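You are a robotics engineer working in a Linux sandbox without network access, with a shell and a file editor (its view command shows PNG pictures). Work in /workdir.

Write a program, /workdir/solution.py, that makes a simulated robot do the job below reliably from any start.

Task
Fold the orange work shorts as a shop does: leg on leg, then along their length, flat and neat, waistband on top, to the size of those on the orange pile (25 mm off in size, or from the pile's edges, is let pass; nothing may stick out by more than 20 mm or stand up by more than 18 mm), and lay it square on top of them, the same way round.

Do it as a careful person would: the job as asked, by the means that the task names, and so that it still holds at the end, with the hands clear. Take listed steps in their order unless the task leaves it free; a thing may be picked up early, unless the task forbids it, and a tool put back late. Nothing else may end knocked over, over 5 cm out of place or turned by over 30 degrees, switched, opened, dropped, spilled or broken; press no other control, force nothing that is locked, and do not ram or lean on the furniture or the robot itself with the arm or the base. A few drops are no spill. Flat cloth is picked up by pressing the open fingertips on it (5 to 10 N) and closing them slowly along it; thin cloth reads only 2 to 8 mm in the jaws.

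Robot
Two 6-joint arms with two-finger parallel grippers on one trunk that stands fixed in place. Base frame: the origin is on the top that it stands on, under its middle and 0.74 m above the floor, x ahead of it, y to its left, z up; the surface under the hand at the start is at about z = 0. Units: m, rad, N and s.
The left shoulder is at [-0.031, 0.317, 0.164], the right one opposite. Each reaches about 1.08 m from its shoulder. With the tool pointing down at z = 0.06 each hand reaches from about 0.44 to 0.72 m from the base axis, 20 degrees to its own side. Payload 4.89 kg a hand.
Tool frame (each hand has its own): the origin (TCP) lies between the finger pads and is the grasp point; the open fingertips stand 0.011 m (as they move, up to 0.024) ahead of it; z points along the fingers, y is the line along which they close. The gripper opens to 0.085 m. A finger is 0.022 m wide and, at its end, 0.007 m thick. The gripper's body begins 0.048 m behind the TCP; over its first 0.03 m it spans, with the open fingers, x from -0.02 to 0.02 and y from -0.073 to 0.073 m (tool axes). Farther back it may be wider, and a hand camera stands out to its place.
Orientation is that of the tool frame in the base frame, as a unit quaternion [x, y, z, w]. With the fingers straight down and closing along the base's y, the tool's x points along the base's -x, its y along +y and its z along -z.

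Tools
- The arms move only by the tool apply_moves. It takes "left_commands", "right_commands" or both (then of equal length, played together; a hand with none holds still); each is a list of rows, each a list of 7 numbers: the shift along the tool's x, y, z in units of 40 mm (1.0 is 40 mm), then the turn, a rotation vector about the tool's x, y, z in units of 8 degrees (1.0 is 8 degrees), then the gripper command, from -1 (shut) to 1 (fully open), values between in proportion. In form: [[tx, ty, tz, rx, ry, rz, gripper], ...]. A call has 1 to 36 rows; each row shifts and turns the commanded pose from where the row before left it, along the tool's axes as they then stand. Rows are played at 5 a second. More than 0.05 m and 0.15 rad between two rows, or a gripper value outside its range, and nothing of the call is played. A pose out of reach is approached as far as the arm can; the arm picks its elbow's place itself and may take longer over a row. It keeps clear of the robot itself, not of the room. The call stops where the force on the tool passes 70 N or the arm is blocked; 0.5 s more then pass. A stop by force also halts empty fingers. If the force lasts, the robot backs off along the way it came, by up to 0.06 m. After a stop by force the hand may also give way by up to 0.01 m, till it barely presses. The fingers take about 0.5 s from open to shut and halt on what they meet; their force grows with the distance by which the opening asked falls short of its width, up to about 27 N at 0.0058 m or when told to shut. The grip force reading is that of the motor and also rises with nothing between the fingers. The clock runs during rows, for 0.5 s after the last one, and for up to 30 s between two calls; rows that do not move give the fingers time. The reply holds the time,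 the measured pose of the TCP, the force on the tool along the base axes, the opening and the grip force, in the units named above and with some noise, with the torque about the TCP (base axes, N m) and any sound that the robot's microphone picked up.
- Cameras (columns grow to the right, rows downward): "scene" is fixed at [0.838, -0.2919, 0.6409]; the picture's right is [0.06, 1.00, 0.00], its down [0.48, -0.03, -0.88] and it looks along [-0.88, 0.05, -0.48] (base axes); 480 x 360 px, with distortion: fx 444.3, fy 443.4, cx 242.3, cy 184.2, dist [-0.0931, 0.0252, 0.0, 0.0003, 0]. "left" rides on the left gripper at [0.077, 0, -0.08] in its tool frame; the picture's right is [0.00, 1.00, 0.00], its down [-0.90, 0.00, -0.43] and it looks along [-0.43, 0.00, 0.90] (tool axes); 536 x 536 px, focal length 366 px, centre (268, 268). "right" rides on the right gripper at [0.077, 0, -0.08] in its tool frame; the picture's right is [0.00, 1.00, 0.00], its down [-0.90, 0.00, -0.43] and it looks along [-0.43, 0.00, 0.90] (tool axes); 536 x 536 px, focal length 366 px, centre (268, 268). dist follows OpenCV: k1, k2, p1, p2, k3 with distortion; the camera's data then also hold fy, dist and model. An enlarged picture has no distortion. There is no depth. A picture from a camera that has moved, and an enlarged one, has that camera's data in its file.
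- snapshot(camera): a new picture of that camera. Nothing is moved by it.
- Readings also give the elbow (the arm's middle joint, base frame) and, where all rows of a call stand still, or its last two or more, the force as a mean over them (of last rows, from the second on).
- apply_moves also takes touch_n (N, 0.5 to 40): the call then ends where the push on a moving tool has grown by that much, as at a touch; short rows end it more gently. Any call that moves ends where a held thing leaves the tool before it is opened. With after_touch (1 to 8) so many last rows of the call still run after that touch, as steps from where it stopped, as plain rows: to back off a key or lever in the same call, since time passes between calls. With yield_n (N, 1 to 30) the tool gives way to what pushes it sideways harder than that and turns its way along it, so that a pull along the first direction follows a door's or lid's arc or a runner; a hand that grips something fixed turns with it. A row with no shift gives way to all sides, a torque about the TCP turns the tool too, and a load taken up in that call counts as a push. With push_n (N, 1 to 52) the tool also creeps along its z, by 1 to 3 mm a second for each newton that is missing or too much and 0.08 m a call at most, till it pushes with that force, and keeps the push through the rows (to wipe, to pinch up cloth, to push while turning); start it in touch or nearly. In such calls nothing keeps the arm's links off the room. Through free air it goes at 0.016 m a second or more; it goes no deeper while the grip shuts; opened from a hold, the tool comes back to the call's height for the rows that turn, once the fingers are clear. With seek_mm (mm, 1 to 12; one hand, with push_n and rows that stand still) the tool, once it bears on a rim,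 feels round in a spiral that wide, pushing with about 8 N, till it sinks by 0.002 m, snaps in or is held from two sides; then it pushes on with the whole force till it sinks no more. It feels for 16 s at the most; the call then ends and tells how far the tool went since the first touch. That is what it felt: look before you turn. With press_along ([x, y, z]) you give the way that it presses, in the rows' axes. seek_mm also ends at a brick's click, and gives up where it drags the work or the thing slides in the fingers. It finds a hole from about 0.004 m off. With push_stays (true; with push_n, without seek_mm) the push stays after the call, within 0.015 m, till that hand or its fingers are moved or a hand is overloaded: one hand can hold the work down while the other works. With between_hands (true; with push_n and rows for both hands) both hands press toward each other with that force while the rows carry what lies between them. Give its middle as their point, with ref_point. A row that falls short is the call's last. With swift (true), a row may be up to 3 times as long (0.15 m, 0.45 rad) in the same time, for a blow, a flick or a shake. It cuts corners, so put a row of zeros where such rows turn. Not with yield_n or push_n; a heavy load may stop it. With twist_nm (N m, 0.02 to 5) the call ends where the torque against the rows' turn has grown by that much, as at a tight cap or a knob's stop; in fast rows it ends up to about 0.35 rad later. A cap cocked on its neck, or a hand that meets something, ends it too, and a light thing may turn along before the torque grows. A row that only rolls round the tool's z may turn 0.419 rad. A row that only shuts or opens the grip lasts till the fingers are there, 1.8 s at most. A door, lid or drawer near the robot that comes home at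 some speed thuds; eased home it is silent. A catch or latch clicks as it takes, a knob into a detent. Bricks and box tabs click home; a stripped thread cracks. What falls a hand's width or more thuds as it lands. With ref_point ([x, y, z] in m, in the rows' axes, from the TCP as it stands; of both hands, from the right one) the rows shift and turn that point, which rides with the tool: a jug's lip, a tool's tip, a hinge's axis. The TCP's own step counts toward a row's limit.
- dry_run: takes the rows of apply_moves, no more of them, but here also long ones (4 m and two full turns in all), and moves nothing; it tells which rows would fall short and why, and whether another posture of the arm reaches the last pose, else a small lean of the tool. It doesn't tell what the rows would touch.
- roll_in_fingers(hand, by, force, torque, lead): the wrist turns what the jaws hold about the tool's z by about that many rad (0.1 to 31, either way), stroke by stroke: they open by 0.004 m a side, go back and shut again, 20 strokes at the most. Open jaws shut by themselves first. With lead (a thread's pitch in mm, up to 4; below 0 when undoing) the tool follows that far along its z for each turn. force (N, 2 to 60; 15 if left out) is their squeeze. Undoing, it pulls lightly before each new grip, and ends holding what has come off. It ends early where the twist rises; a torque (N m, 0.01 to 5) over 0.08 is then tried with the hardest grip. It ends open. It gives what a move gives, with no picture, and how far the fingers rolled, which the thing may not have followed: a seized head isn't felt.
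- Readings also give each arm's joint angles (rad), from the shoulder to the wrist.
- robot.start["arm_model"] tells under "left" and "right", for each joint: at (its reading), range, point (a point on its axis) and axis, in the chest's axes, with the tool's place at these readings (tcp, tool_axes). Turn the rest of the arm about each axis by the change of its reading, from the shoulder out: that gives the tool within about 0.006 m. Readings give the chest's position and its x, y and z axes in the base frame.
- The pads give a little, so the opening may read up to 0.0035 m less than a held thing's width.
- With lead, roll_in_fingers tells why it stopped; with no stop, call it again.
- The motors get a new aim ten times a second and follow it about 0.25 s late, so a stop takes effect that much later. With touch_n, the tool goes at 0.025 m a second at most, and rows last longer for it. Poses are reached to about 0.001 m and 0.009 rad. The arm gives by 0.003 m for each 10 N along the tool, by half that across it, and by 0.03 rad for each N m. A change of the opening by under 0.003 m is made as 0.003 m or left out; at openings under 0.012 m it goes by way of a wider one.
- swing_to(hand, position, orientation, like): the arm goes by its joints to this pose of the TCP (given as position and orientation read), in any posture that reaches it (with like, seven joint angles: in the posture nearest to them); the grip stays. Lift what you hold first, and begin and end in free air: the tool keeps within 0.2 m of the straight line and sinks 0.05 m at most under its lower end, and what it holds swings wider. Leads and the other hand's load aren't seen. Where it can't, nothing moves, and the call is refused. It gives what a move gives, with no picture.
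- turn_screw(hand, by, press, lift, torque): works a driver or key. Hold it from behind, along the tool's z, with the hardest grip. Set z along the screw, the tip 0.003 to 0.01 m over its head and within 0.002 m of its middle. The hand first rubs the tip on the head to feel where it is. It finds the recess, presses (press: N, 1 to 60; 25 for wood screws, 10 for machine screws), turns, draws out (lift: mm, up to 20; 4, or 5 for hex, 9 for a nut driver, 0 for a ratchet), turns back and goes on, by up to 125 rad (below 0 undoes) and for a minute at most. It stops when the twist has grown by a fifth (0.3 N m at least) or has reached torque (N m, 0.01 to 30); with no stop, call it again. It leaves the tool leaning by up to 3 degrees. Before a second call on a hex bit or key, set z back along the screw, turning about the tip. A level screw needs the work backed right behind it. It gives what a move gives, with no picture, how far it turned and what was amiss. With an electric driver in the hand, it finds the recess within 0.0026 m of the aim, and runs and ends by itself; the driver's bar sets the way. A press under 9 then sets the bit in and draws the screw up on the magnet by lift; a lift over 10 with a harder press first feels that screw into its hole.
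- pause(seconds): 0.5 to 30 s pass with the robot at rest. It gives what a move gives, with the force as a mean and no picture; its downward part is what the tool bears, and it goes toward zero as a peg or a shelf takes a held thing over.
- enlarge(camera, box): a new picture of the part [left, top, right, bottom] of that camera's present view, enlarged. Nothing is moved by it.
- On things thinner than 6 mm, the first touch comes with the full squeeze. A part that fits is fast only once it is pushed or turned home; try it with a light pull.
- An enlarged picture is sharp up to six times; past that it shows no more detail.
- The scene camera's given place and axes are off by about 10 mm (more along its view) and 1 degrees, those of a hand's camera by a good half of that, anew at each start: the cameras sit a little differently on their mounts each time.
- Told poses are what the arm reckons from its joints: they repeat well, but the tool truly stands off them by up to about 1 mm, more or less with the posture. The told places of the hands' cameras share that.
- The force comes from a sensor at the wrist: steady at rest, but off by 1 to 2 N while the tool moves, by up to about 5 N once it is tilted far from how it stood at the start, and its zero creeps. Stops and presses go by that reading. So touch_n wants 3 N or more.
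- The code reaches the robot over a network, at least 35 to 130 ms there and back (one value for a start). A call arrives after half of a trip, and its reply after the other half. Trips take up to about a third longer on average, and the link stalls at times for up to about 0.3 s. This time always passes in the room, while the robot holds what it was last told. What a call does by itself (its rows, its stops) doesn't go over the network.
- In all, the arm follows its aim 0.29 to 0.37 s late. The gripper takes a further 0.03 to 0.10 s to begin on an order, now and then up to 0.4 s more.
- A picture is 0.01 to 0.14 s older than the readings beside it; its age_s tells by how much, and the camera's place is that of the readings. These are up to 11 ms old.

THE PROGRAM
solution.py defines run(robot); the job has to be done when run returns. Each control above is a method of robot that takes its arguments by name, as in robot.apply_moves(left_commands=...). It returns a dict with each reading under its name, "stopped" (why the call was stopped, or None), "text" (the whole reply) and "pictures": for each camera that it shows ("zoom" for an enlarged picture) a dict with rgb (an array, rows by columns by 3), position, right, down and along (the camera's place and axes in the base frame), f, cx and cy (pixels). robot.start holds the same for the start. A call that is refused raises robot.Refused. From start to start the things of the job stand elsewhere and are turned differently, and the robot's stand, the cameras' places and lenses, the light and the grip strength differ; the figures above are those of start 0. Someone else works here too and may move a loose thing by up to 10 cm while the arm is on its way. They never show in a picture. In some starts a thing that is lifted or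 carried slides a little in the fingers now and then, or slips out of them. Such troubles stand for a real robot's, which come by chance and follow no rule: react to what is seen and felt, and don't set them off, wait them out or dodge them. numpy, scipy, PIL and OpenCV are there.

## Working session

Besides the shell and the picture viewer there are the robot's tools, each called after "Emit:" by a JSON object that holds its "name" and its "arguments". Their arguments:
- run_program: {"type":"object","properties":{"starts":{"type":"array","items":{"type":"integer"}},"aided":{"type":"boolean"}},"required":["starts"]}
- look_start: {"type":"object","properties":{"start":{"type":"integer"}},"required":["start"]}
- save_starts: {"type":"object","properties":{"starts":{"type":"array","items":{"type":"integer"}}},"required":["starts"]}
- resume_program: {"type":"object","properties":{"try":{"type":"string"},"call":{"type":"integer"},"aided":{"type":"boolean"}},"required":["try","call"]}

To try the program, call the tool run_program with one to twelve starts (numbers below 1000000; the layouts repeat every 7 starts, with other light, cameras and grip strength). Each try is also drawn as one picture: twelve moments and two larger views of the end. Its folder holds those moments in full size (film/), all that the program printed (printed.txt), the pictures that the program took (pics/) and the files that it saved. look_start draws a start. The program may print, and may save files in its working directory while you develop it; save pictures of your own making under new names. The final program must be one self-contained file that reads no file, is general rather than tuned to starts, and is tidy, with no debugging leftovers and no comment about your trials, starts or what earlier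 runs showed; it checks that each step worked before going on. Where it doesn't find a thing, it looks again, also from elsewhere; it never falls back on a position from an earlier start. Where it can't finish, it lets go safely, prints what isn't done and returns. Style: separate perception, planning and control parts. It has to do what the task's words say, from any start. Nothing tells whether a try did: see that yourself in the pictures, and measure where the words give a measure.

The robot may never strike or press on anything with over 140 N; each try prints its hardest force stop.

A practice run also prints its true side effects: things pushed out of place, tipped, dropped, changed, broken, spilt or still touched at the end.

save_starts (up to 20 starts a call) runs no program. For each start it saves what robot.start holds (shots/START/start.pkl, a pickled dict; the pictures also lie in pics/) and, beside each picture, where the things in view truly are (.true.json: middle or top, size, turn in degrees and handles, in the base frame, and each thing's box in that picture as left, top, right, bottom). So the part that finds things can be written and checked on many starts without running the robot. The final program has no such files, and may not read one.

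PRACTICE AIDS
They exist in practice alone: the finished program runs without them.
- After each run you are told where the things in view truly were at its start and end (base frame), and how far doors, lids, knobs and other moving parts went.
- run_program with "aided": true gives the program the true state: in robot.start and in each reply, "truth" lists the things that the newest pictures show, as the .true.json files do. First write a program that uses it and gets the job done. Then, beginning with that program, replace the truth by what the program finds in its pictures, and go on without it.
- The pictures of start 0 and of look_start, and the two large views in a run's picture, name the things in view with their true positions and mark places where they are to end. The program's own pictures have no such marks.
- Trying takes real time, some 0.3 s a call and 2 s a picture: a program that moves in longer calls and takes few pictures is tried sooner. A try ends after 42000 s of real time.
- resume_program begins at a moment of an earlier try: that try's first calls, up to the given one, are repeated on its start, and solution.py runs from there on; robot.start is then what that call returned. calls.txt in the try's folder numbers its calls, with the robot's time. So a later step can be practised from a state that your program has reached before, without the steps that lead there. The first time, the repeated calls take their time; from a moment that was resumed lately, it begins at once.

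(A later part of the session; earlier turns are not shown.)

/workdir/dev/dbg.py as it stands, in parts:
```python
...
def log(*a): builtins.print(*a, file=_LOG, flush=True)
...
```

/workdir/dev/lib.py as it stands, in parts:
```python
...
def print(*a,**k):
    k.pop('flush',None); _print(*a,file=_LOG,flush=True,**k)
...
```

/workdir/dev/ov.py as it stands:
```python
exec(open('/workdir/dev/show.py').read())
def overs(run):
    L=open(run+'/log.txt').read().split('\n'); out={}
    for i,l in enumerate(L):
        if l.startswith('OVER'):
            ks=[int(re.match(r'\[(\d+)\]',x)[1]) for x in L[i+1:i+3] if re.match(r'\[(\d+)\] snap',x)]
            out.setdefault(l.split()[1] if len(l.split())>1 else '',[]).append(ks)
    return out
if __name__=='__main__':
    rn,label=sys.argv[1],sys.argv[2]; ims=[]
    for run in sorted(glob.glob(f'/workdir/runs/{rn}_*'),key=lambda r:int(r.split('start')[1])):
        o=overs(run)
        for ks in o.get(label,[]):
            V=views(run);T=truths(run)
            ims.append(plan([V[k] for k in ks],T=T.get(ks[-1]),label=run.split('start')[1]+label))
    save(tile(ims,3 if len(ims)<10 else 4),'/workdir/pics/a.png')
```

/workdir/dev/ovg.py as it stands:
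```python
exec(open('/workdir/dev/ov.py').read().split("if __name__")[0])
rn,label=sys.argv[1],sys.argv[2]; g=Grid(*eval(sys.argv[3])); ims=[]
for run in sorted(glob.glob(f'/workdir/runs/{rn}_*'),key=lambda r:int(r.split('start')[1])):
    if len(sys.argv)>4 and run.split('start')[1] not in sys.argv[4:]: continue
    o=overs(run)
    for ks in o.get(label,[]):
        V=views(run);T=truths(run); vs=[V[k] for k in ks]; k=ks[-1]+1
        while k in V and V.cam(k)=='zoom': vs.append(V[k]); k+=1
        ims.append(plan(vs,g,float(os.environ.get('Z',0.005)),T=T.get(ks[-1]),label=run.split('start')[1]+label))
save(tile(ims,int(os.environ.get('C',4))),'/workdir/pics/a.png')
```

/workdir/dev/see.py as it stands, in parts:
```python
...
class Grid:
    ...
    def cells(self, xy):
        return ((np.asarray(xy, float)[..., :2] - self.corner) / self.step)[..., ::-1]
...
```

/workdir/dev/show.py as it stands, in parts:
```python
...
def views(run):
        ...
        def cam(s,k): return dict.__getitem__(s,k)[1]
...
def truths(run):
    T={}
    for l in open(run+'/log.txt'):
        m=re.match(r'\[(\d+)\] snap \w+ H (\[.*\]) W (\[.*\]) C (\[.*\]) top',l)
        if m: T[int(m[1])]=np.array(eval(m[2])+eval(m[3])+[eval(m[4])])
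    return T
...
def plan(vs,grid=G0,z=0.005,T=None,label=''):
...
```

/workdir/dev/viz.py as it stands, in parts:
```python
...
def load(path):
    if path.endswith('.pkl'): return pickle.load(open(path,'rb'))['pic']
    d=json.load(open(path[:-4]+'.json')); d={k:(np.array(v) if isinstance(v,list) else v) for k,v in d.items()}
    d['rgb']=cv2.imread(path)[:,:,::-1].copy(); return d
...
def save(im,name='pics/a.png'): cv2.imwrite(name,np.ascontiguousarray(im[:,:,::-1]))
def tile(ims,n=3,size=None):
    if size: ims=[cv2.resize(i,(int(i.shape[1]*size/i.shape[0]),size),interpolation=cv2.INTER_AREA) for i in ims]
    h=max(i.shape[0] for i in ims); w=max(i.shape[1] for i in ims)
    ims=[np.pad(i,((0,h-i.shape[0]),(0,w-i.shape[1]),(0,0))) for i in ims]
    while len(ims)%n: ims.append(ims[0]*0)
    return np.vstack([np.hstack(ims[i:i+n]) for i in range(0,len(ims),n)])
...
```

View /workdir/pics/a.png

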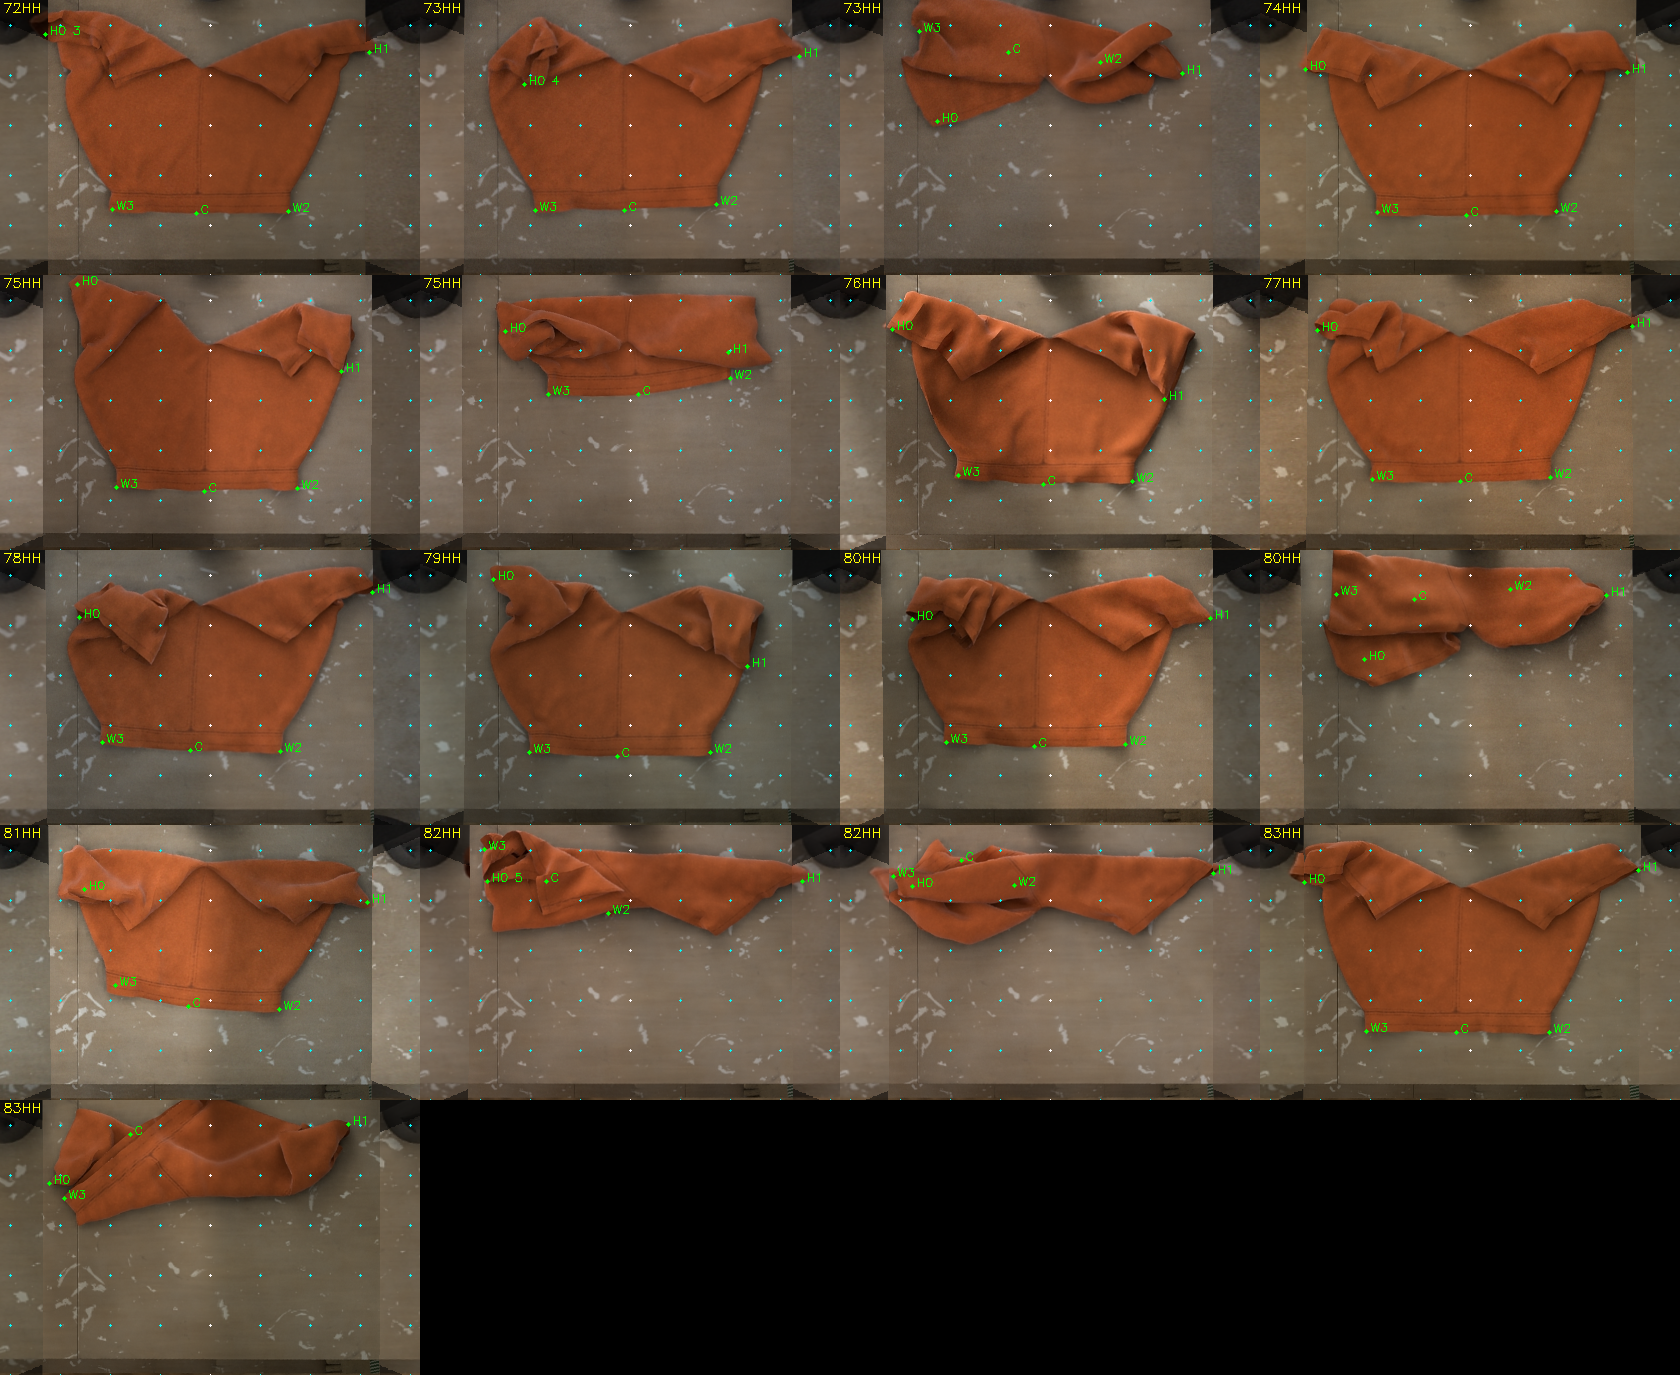

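```bash
cd /workdir; for s in 72 73 74 75 76 77 78 79 80 81 82 83; do echo "== $s"; grep -B1 -A2 '^TIP' runs/016_start$s/log.txt | grep -v '^--' | sed -E 's/\(.*real [0-9]+\)//; s/F\[[^]]*\]//g; s/  */ /g' | awk 'NR%8>=5 || NR%8==0' | cut -c1-170; done 2>&1 | head -90
```

```text
== 72
[17] snap right H [[0.249, 0.132, 0.016], [0.388, 0.723, 0.26]] W [[0.348, 0.467, 0.001], [0.254, 0.196, 0.005]] C [0.377, 0.33, 0.003] top 0.265
TIP [0.277 0.135] 72 H0 0.032
[18] t=30.6 | l [0.379 0.699 0.261] g4.6 | r [0.285 0.16 0.027] g4.2 
[19] t=33.5 | l [0.488 0.269 0.542] g4.6 | r [ 0.49 -0.27 0.54] g4.2 
== 73
[17] snap right H [[0.22, 0.14, 0.016], [0.393, 0.727, 0.254]] W [[0.315, 0.432, 0.001], [0.27, 0.239, 0.002]] C [0.452, 0.297, 0.01] top 0.262
TIP [0.263 0.139] 84 H0 0.046
[18] t=31.6 | l [0.382 0.7 0.262] g3.9 | r [0.266 0.165 0.026] g7.6 
[19] t=34.4 | l [0.491 0.269 0.541] g3.9 | r [ 0.488 -0.269 0.543] g7.3 
[57] snap right H [[0.349, 0.365, 0.021], [0.419, 0.676, 0.143]] W [[0.331, 0.705, 0.0], [0.278, 0.335, 0.001]] C [0.302, 0.522, -0.005] top 0.269
TIP [0.415 0.303] 90 H0 0.093
[58] t=108.1 | l [0.38 0.699 0.259] g6.7 | r [0.414 0.329 0.028] g5.6 
[59] t=110.8 | l [0.49 0.266 0.543] g6.7 | r [ 0.493 -0.265 0.541] g3.9 
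== 74
[17] snap right H [[0.299, 0.099, 0.014], [0.389, 0.717, 0.259]] W [[0.3, 0.442, 0.007], [0.269, 0.213, 0.001]] C [0.363, 0.362, 0.001] top 0.266
TIP [0.305 0.105] 86 H0 0.016
[18] t=30.6 | l [0.379 0.699 0.261] g3.3 | r [0.308 0.131 0.025] g7.7 
[19] t=34.0 | l [0.489 0.271 0.543] g3.3 | r [ 0.49 -0.266 0.545] g5.3 
== 75
[17] snap right H [[0.274, 0.129, 0.014], [0.388, 0.722, 0.259]] W [[0.369, 0.495, 0.002], [0.253, 0.222, 0.001]] C [0.348, 0.388, 0.002] top 0.264
TIP [0.283 0.125] 64 H0 0.017
[18] t=30.4 | l [0.381 0.7 0.258] g3.8 | r [0.294 0.149 0.027] g3.8 
[19] t=33.0 | l [0.489 0.27 0.543] g3.8 | r [ 0.49 -0.268 0.543] g3.5 
[57] snap right H [[0.409, 0.254, 0.023], [0.395, 0.68, 0.173]] W [[0.372, 0.722, -0.018], [0.316, 0.441, 0.002]] C [0.329, 0.557, -0.047] top 0.27
TIP [0.455 0.226] 95 H0 0.059
[58] t=104.7 | l [0.381 0.7 0.26 ] g5.9 | r [0.455 0.252 0.03 ] g10.5 
[59] t=107.3 | l [0.491 0.27 0.546] g5.9 | r [ 0.487 -0.267 0.541] g8.0 
== 76
[17] snap right H [[0.354, 0.133, 0.013], [0.392, 0.72, 0.264]] W [[0.295, 0.425, 0.002], [0.26, 0.205, 0.001]] C [0.376, 0.357, 0.001] top 0.265
TIP [0.351 0.139] 99 H0 0.015
[18] t=32.5 | l [0.384 0.7 0.258] g4.7 | r [0.348 0.164 0.026] g5.3 
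[19] t=35.1 | l [0.491 0.27 0.543] g4.7 | r [ 0.49 -0.268 0.543] g4.7 
== 77
[17] snap right H [[0.233, 0.126, 0.021], [0.391, 0.723, 0.254]] W [[0.35, 0.497, 0.022], [0.252, 0.195, 0.002]] C [0.324, 0.356, 0.004] top 0.265
TIP [0.264 0.123] 71 H0 0.038
[18] t=30.1 | l [0.381 0.7 0.26 ] g4.1 | r [0.273 0.148 0.026] g6.0 
[19] t=32.8 | l [0.49 0.27 0.544] g4.1 | r [ 0.491 -0.268 0.542] g3.2 
== 78
[17] snap right H [[0.358, 0.102, 0.03], [0.388, 0.714, 0.255]] W [[0.304, 0.456, 0.012], [0.278, 0.153, 0.016]] C [0.331, 0.322, 0.003] top 0.264
TIP [0.355 0.113] 83 H0 0.032
[18] t=31.8 | l [0.378 0.7 0.259] g4.1 | r [0.359 0.138 0.026] g7.5 
[19] t=34.4 | l [0.489 0.27 0.545] g4.1 | r [ 0.486 -0.27 0.543] g4.1 
== 79
[17] snap right H [[0.241, 0.14, 0.015], [0.387, 0.723, 0.255]] W [[0.281, 0.401, 0.005], [0.285, 0.217, 0.002]] C [0.443, 0.322, 0.003] top 0.266
TIP [0.29 0.143] 88 H0 0.051
[18] t=31.8 | l [0.378 0.699 0.263] g3.6 | r [0.291 0.169 0.028] g5.1 
[19] t=34.5 | l [0.491 0.27 0.544] g3.6 | r [ 0.493 -0.268 0.541] g3.9 
== 80
[17] snap right H [[0.335, 0.115, 0.044], [0.382, 0.718, 0.259]] W [[0.287, 0.51, 0.006], [0.291, 0.193, 0.009]] C [0.32, 0.352, 0.007] top 0.266
TIP [0.345 0.131] 82 H0 0.048
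[18] t=32.5 | l [0.379 0.7 0.262] g4.0 | r [0.35 0.156 0.027] g6.7 
[19] t=35.2 | l [0.49 0.268 0.541] g4.0 | r [ 0.489 -0.268 0.543] g3.6 
[44] snap right H [[0.253, 0.317, 0.014], [0.37, 0.692, 0.157]] W [[0.299, 0.663, 0.0], [0.28, 0.31, 0.032]] C [0.3, 0.487, 0.011] top 0.267
TIP [0.377 0.274] 94 W3 0.109
[45] t=86.3 | l [0.381 0.699 0.259] g6.5 | r [0.377 0.3 0.026] g7.2 
[46] t=89.1 | l [0.49 0.269 0.545] g6.5 | r [ 0.488 -0.267 0.543] g4.0 
== 81
[17] snap right H [[0.452, 0.191, 0.001], [0.389, 0.724, 0.245]] W [[0.272, 0.501, 0.003], [0.326, 0.173, 0.009]] C [0.335, 0.341, 0.002] top 0.27
TIP [0.467 0.151] 105 H0 0.043
[18] t=30.0 | l [0.378 0.699 0.261] g4.0 | r [0.461 0.176 0.028] g8.0 
[19] t=32.6 | l [0.49 0.27 0.543] g4.0 | r [ 0.489 -0.267 0.543] g6.0 
== 82
[17] snap right H [[0.257, 0.123, 0.016], [0.388, 0.718, 0.254]] W [[0.312, 0.445, 0.001], [0.263, 0.181, 0.001]] C [0.373, 0.338, 0.002] top 0.266
TIP [0.275 0.127] 68 H0 0.024
[18] t=32.6 | l [0.378 0.699 0.262] g3.6 | r [0.285 0.152 0.028] g7.2 
[19] t=35.2 | l [0.489 0.271 0.544] g3.6 | r [ 0.491 -0.268 0.54 ] g4.8 
[31] snap right H [[0.406, 0.171, 0.001], [0.386, 0.723, 0.246]] W [[0.342, 0.422, 0.002], [0.407, 0.146, 0.031]] C [0.304, 0.293, 0.025] top 0.27
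TIP [0.436 0.155] 107 H0 0.034
[32] t=67.7 | l [0.377 0.699 0.26 ] g3.6 | r [0.43 0.181 0.03 ] g8.8 
[33] t=70.4 | l [0.492 0.271 0.545] g3.6 | r [ 0.487 -0.269 0.541] g8.0 
== 83
[17] snap right H [[0.224, 0.126, 0.026], [0.389, 0.721, 0.256]] W [[0.297, 0.454, 0.004], [0.238, 0.202, 0.008]] C [0.343, 0.346, 0.001] top 0.267
TIP [0.259 0.127] 81 H0 0.044
[18] t=30.9 | l [0.379 0.7 0.259] g3.6 | r [0.264 0.154 0.027] g4.8 
[19] t=33.7 | l [0.49 0.27 0.543] g3.6 | r [ 0.492 -0.27 0.541] g4.0 
[56] snap right H [[0.349, 0.135, 0.018], [0.368, 0.725, 0.251]] W [[0.211, 0.443, 0.022], [0.409, 0.144, 0.006]] C [0.294, 0.294, 0.016] top 0.269
TIP [0.35 0.133] 90 H0 0.018
[57] t=109.5 | l [0.381 0.699 0.261] g4.4 | r [0.351 0.159 0.027] g6.0 
[58] t=112.9 | l [0.492 0.27 0.542] g4.4 | r [ 0.493 -0.267 0.543] g4.4 
```

```bash
cd /workdir; for s in 73 75 80 82 83; do grep -B1 '^TIP' runs/016_start$s/log.txt | grep -v '^--' | tail -4 | cut -c1-200; done; cat > dev/tips.py <<'E'
exec(open('/workdir/dev/ov.py').read().split("if __name__")[0])
rn=sys.argv[1]; ims=[]
for run in sorted(glob.glob(f'/workdir/runs/{rn}_*'),key=lambda r:int(r.split('start')[1])):
    s=run.split('start')[1]
    if len(sys.argv)>2 and s not in sys.argv[2:]: continue
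    L=open(run+'/log.txt').read().split('\n'); V=views(run); T=truths(run); n=0
    for i,l in enumerate(L):
        if l.startswith('TIP'):
            n+=1
            if n<=int(os.environ.get('SKIP',0)): continue
            k=int(re.match(r'\[(\d+)\]',[x for x in L[:i] if x.startswith('[')][-1])[1]); tip=np.array(re.match(r'TIP \[(.*?)\]',l)[1].split(),float)
            y=(-0.3,0.08) if V.cam(k)=='left' else (-0.02,0.36); g=Grid(0.18,0.56,*y,0.0013)
            im=plan([V[k]],g,T=T.get(k),label=f'{s}:{k}'); cv2.circle(im,tuple(g.cells(tip).round().astype(int)),3,(0,0,255),-1); ims.append(im)
save(tile(ims,int(os.environ.get('C',5))),'/workdir/pics/a.png')
E
SKIP=2 python3 dev/tips.py 016 73 75 80 82 83
```

```text
[54] snap left H [[0.418, -0.563, 0.166], [0.38, -0.124, 0.002]] W [[0.222, -0.103, 0.007], [0.388, -0.426, 0.001]] C [0.31, -0.271, 0.001] top 0.236
TIP [ 0.493 -0.051] -113 H1 0.134
[57] snap right H [[0.349, 0.365, 0.021], [0.419, 0.676, 0.143]] W [[0.331, 0.705, 0.0], [0.278, 0.335, 0.001]] C [0.302, 0.522, -0.005] top 0.269
TIP [0.415 0.303] 90 H0 0.093
[54] snap left H [[0.423, -0.577, 0.194], [0.318, -0.127, 0.001]] W [[0.303, -0.141, 0.001], [0.383, -0.308, 0.009]] C [0.435, -0.182, 0.005] top 0.231
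TIP [ 0.37  -0.013] -106 H1 0.125
[57] snap right H [[0.409, 0.254, 0.023], [0.395, 0.68, 0.173]] W [[0.372, 0.722, -0.018], [0.316, 0.441, 0.002]] C [0.329, 0.557, -0.047] top 0.27
TIP [0.455 0.226] 95 H0 0.059
[41] snap left H [[0.408, -0.53, 0.194], [0.281, -0.097, 0.002]] W [[0.251, -0.098, 0.001], [0.351, -0.371, 0.018]] C [0.391, -0.221, 0.001] top 0.231
TIP [ 0.398 -0.043] -114 H1 0.129
[44] snap right H [[0.253, 0.317, 0.014], [0.37, 0.692, 0.157]] W [[0.299, 0.663, 0.0], [0.28, 0.31, 0.032]] C [0.3, 0.487, 0.011] top 0.267
TIP [0.377 0.274] 94 W3 0.109
[28] snap left H [[0.4, -0.585, 0.239], [0.358, -0.022, 0.01]] W [[0.432, -0.424, 0.001], [0.401, -0.585, 0.145]] C [0.4, -0.502, 0.106] top 0.26
TIP [ 0.352 -0.029] -93 H1 0.013
[31] snap right H [[0.406, 0.171, 0.001], [0.386, 0.723, 0.246]] W [[0.342, 0.422, 0.002], [0.407, 0.146, 0.031]] C [0.304, 0.293, 0.025] top 0.27
TIP [0.436 0.155] 107 H0 0.034
[53] snap left H [[0.446, -0.377, 0.003], [0.445, -0.163, 0.012]] W [[0.402, -0.409, 0.036], [0.465, -0.497, 0.141]] C [0.43, -0.495, 0.168] top 0.239
TIP [ 0.454 -0.169] -89 H1 0.016
[56] snap right H [[0.349, 0.135, 0.018], [0.368, 0.725, 0.251]] W [[0.211, 0.443, 0.022], [0.409, 0.144, 0.006]] C [0.294, 0.294, 0.016] top 0.269
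TIP [0.35  0.133] 90 H0 0.018
```

View /workdir/pics/a.png

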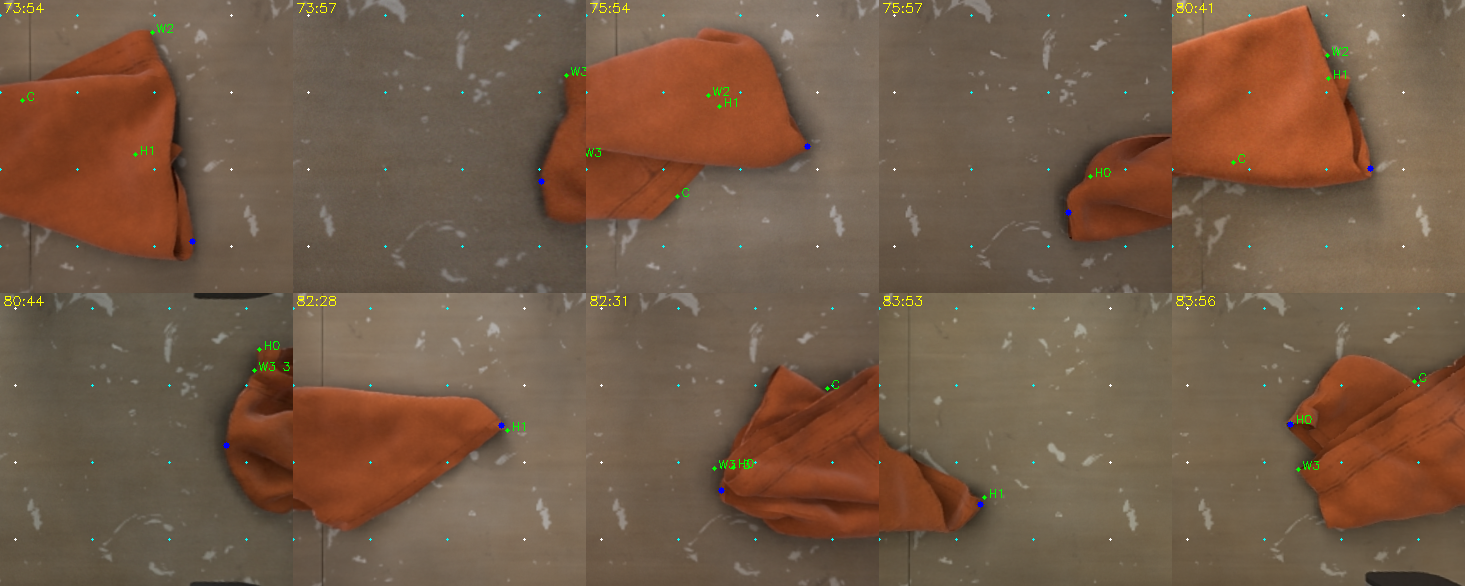

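```bash
cd /workdir; C=3 python3 dev/ovg.py 016 flat "0.04,0.62,-0.36,0.36,0.0015" 72 74 76 78 80
```

```text
(no output)
```

View /workdir/pics/a.png

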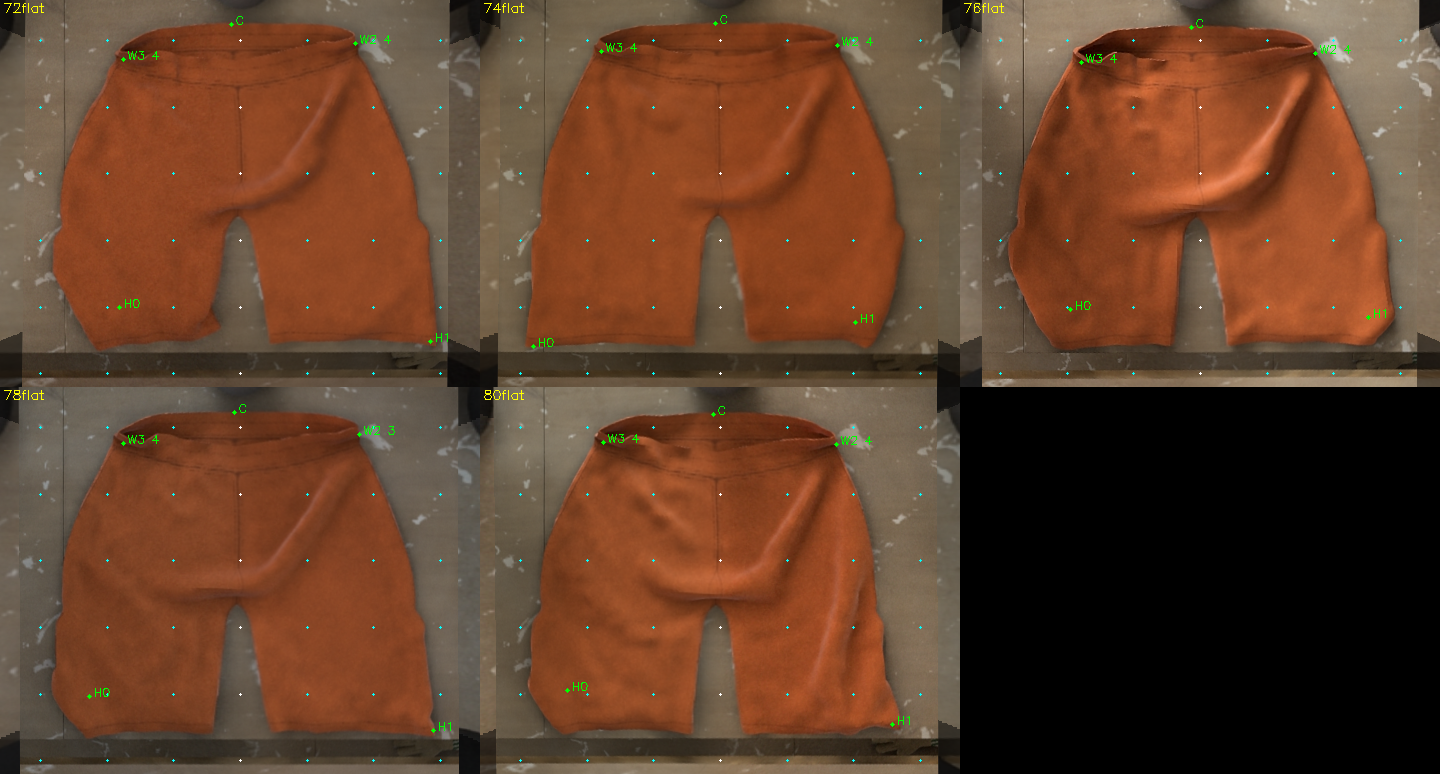

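```bash
cd /workdir; tail -22 runs/016_start72/log.txt | grep -v snap | cut -c1-330; echo; tail -32 runs/016_start74/log.txt | grep -v snap | cut -c1-250 | head -12; echo; grep -B3 MISHAP runs/016_start76/log.txt runs/016_start81/log.txt runs/016_start83/log.txt | cut -c1-260; python3 - <<'E'
import json
print(json.dumps(json.load(open('/workdir/shots/0/pics/000_scene.true.json')))[:1800])
E
```

```text
FLAT [ 0.08 -0.01] 1.4 0.86 short [ 0.011 -0.001  0.004  0.006  0.001  0.005  0.006  0.004  0.008  0.003] crotch [-0.003  0.284]
[38] t=65.4 (18 rows 4.7s, real 74) | l [ 0.416 -0.281  0.028] F[0.7, 1.0, 4.9] g2.3 | r [ 0.117 -0.179  0.028] F[0.3, 0.7, 3.0] g2.7  
[39] t=69.5 (17 rows 4.1s, real 141) | l [0.403 0.268 0.033] F[-0.3, 0.1, 3.8] g2.3 | r [0.107 0.139 0.035] F[-0.5, -0.3, 1.3] g2.7  
[40] t=71.8 (8 rows 2.3s, real 57) | l [0.401 0.302 0.113] F[-0.3, 2.1, -0.2] g39.5 | r [0.117 0.122 0.113] F[-0.3, -0.2, -0.2] g40.3  
LETGO
[43] t=74.4 (9 rows 2.6s, real 17) | l [0.352 0.281 0.461] F[1.4, -0.1, -0.5] g85.1 | r [ 0.349 -0.018  0.462] F[-0.1, -0.1, -0.3] g85.1  
OVER half
STRIP [ 0.079 -0.001] 1.7971009153143243 [-0.002  0.223] [0.001 0.259] [0.004 0.277] [0.031 0.283]
HALF H,W,C [ 0.18   0.417  0.276  0.479  0.169  0.016  0.179  0.027  0.012 -0.002] top 0.047 {}
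[56] t=81.7 (22 rows 7.3s, real 111) | l [0.35  0.239 0.029] F[-0.9, -3.3, 17.1] g8.0 | r [0.357 0.034 0.031] F[-0.6, -0.4, 17.5] g9.9  
[57] t=85.0 (16 rows 3.3s, real 112) | l [0.466 0.296 0.35 ] F[0.4, -0.2, -1.0] g6.8 | r [0.282 0.227 0.35 ] F[0.6, -0.2, -2.0] g7.6  right hand out of reach, approached as far as the arm can: row 13 (row 13: the arm would meet the other arm; short by 0.016 m and 0.087 rad)
MISHAP the left hand fell short
[58] t=86.5 (4 rows 1.5s, real 37) | l [0.466 0.296 0.426] F[0.4, 0.3, -0.8] g50.5 | r [0.282 0.227 0.427] F[0.1, -0.2, -1.0] g50.2  
[59] t=87.4 (1 rows 0.9s, real 16) | l [0.466 0.296 0.428] F[0.6, 0.2, -1.4] g50.5 | r [0.282 0.227 0.427] F[-0.2, -0.2, -1.1] g50.2  
[60] t=89.5 (7 rows 2.1s, real 7) | l [0.35  0.149 0.461] F[1.3, 1.2, -0.1] g85.1 | r [ 0.349 -0.15   0.462] F[0.1, 0.4, -0.6] g85.1  
OVER after

[86] t=128.2 (16 rows 3.8s, real 95) | l [ 0.511 -0.075  0.365] F[-0.9, -2.0, -1.9] g3.5 | r [ 0.497 -0.304  0.371] F[0.6, 2.5, -0.4] g3.5  
HANG
SCENE second
[90] t=131.2 (10 rows 3.0s, real 71) | l [ 0.242 -0.06   0.074] F[0.3, -1.1, 0.7] g3.5 | r [ 0.236 -0.281  0.079] F[1.5, 0.4, 0.6] g3.5  
[91] t=133.5 (8 rows 2.3s, real 50) | l [ 0.218 -0.059  0.146] F[-0.3, 0.0, -0.4] g49.5 | r [ 0.212 -0.281  0.143] F[1.4, -0.6, -0.1] g49.9  
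LETGO
[94] t=136.8 (12 rows 3.3s, real 11) | l [ 0.38  -0.041  0.46 ] F[-0.1, 0.1, -0.5] g83.6 | r [ 0.381 -0.338  0.461] F[-0.1, -0.5, 0.0] g83.6  
OVER placed
PLACED H,W,C [ 0.262  0.109 -0.083  0.069 -0.063 -0.012  0.173  0.006  0.087 -0.007] top 0.081 {}
[105] t=140.3 (5 rows 3.5s, real 7) | l [0.36  0.42  0.363] F[-0.5, 0.4, -0.4] g83.6 | r [ 0.38  -0.341  0.361] F[0.7, -0.1, 1.2] g83.6  
[106] t=143.9 (15 rows 3.6s, real 43) | l [0.36  0.42  0.363] F[-0.6, 0.3, -0.3] g83.6 | r [0.377 0.002 0.023] F[0.3, 0.1, 2.1] g83.6  
[107] t=148.4 (19 rows 4.5s, real 151) | l [0.36  0.42  0.363] F[-0.2, 0.2, -0.2] g83.6 | r [ 0.334 -0.466  0.112] F[1.0, -0.1, -0.3] g83.6  

runs/016_start76/log.txt-[37] snap right H [[0.504, -0.195, 0.002], [0.515, 0.252, 0.002]] W [[0.119, 0.172, 0.037], [0.133, -0.179, 0.038]] C [0.08, -0.014, 0.011] top 0.039
runs/016_start76/log.txt-FLAT [ 0.085 -0.012] 1.1 0.85 short [0.006 0.001 0.003 0.005 0.001 0.003 0.003 0.002 0.004 0.001] crotch [-0.001  0.281]
runs/016_start76/log.txt-[38] t=69.0 (18 rows 4.9s, real 83) | l [ 0.467 -0.275  0.028] F[-0.3, 1.2, 4.6] g0.0 | r [ 0.123 -0.186  0.029] F[0.1, 0.5, 12.6] g3.1  
runs/016_start76/log.txt:MISHAP left is empty
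--
runs/016_start81/log.txt-FLAT [ 0.11  -0.011] -0.5 0.93 short [-0.001 -0.004 -0.002 -0.002  0.001  0.004 -0.01  -0.01   0.002 -0.001] crotch [-0.005  0.238]
runs/016_start81/log.txt-WAIST [ 0.11  -0.012] -0.38260038780944683 0.9142857142857143
runs/016_start81/log.txt-[38] t=65.7 (15 rows 4.8s, real 109) | l [0.14  0.166 0.029] F[0.1, -1.4, 13.4] g3.2 | r [ 0.137 -0.185  0.029] F[-0.1, 0.8, 12.2] g0.0  
runs/016_start81/log.txt:MISHAP right is empty
--
runs/016_start83/log.txt-[42] snap left H [[0.399, 0.218, 0.002], [0.458, 0.286, 0.08]] W [[0.446, 0.197, 0.527], [0.456, 0.253, 0.187]] C [0.451, 0.227, 0.379] top 0.547
runs/016_start83/log.txt-[43] snap right H [[0.399, 0.218, 0.002], [0.427, 0.282, 0.079]] W [[0.446, 0.197, 0.527], [0.448, 0.251, 0.186]] C [0.448, 0.225, 0.378] top 0.547
runs/016_start83/log.txt-[44] t=80.2 (14 rows 4.5s, real 124) | l [0.135 0.183 0.04 ] F[1.2, 0.3, 0.9] g4.8 | r [ 0.135 -0.192  0.038] F[-0.8, 0.0, 0.3] g0.0  
runs/016_start83/log.txt:MISHAP right is empty
{"time_s": 0.0, "things": [{"name": "orange work shorts", "centre": [0.077, -0.173, 0.03], "corners": [[0.24, -0.182, 0.008], [0.088, -0.043, 0.066], [-0.082, -0.126, 0.011], [0.129, -0.305, 0.026]], "top_z": 0.094, "own_corners": [[0.02, -0.175, 0.001], [0.109, -0.068, 0.002], [0.053, -0.143, 0.029], [0.187, -0.122, 0.002]], "lies_open": 0.22, "neck": [0.156, -0.108, 0.002], "box": [213, 229, 335, 327]}, {"name": "folded orange shorts", "centre": [0.207, -0.688, 0.024], "size": [0.317, 0.278, 0.016], "yaw": -84.0, "tilt": 0, "foot_top_z": [0.016, 0.032], "box": [-7, 262, 104, 371]}, {"name": "folded orange shorts", "centre": [0.19, -0.699, 0.008], "size": [0.317, 0.278, 0.016], "yaw": -86.0, "tilt": 0, "foot_top_z": [-0.003, 0.018], "box": [67, 270, 105, 371]}]}
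```

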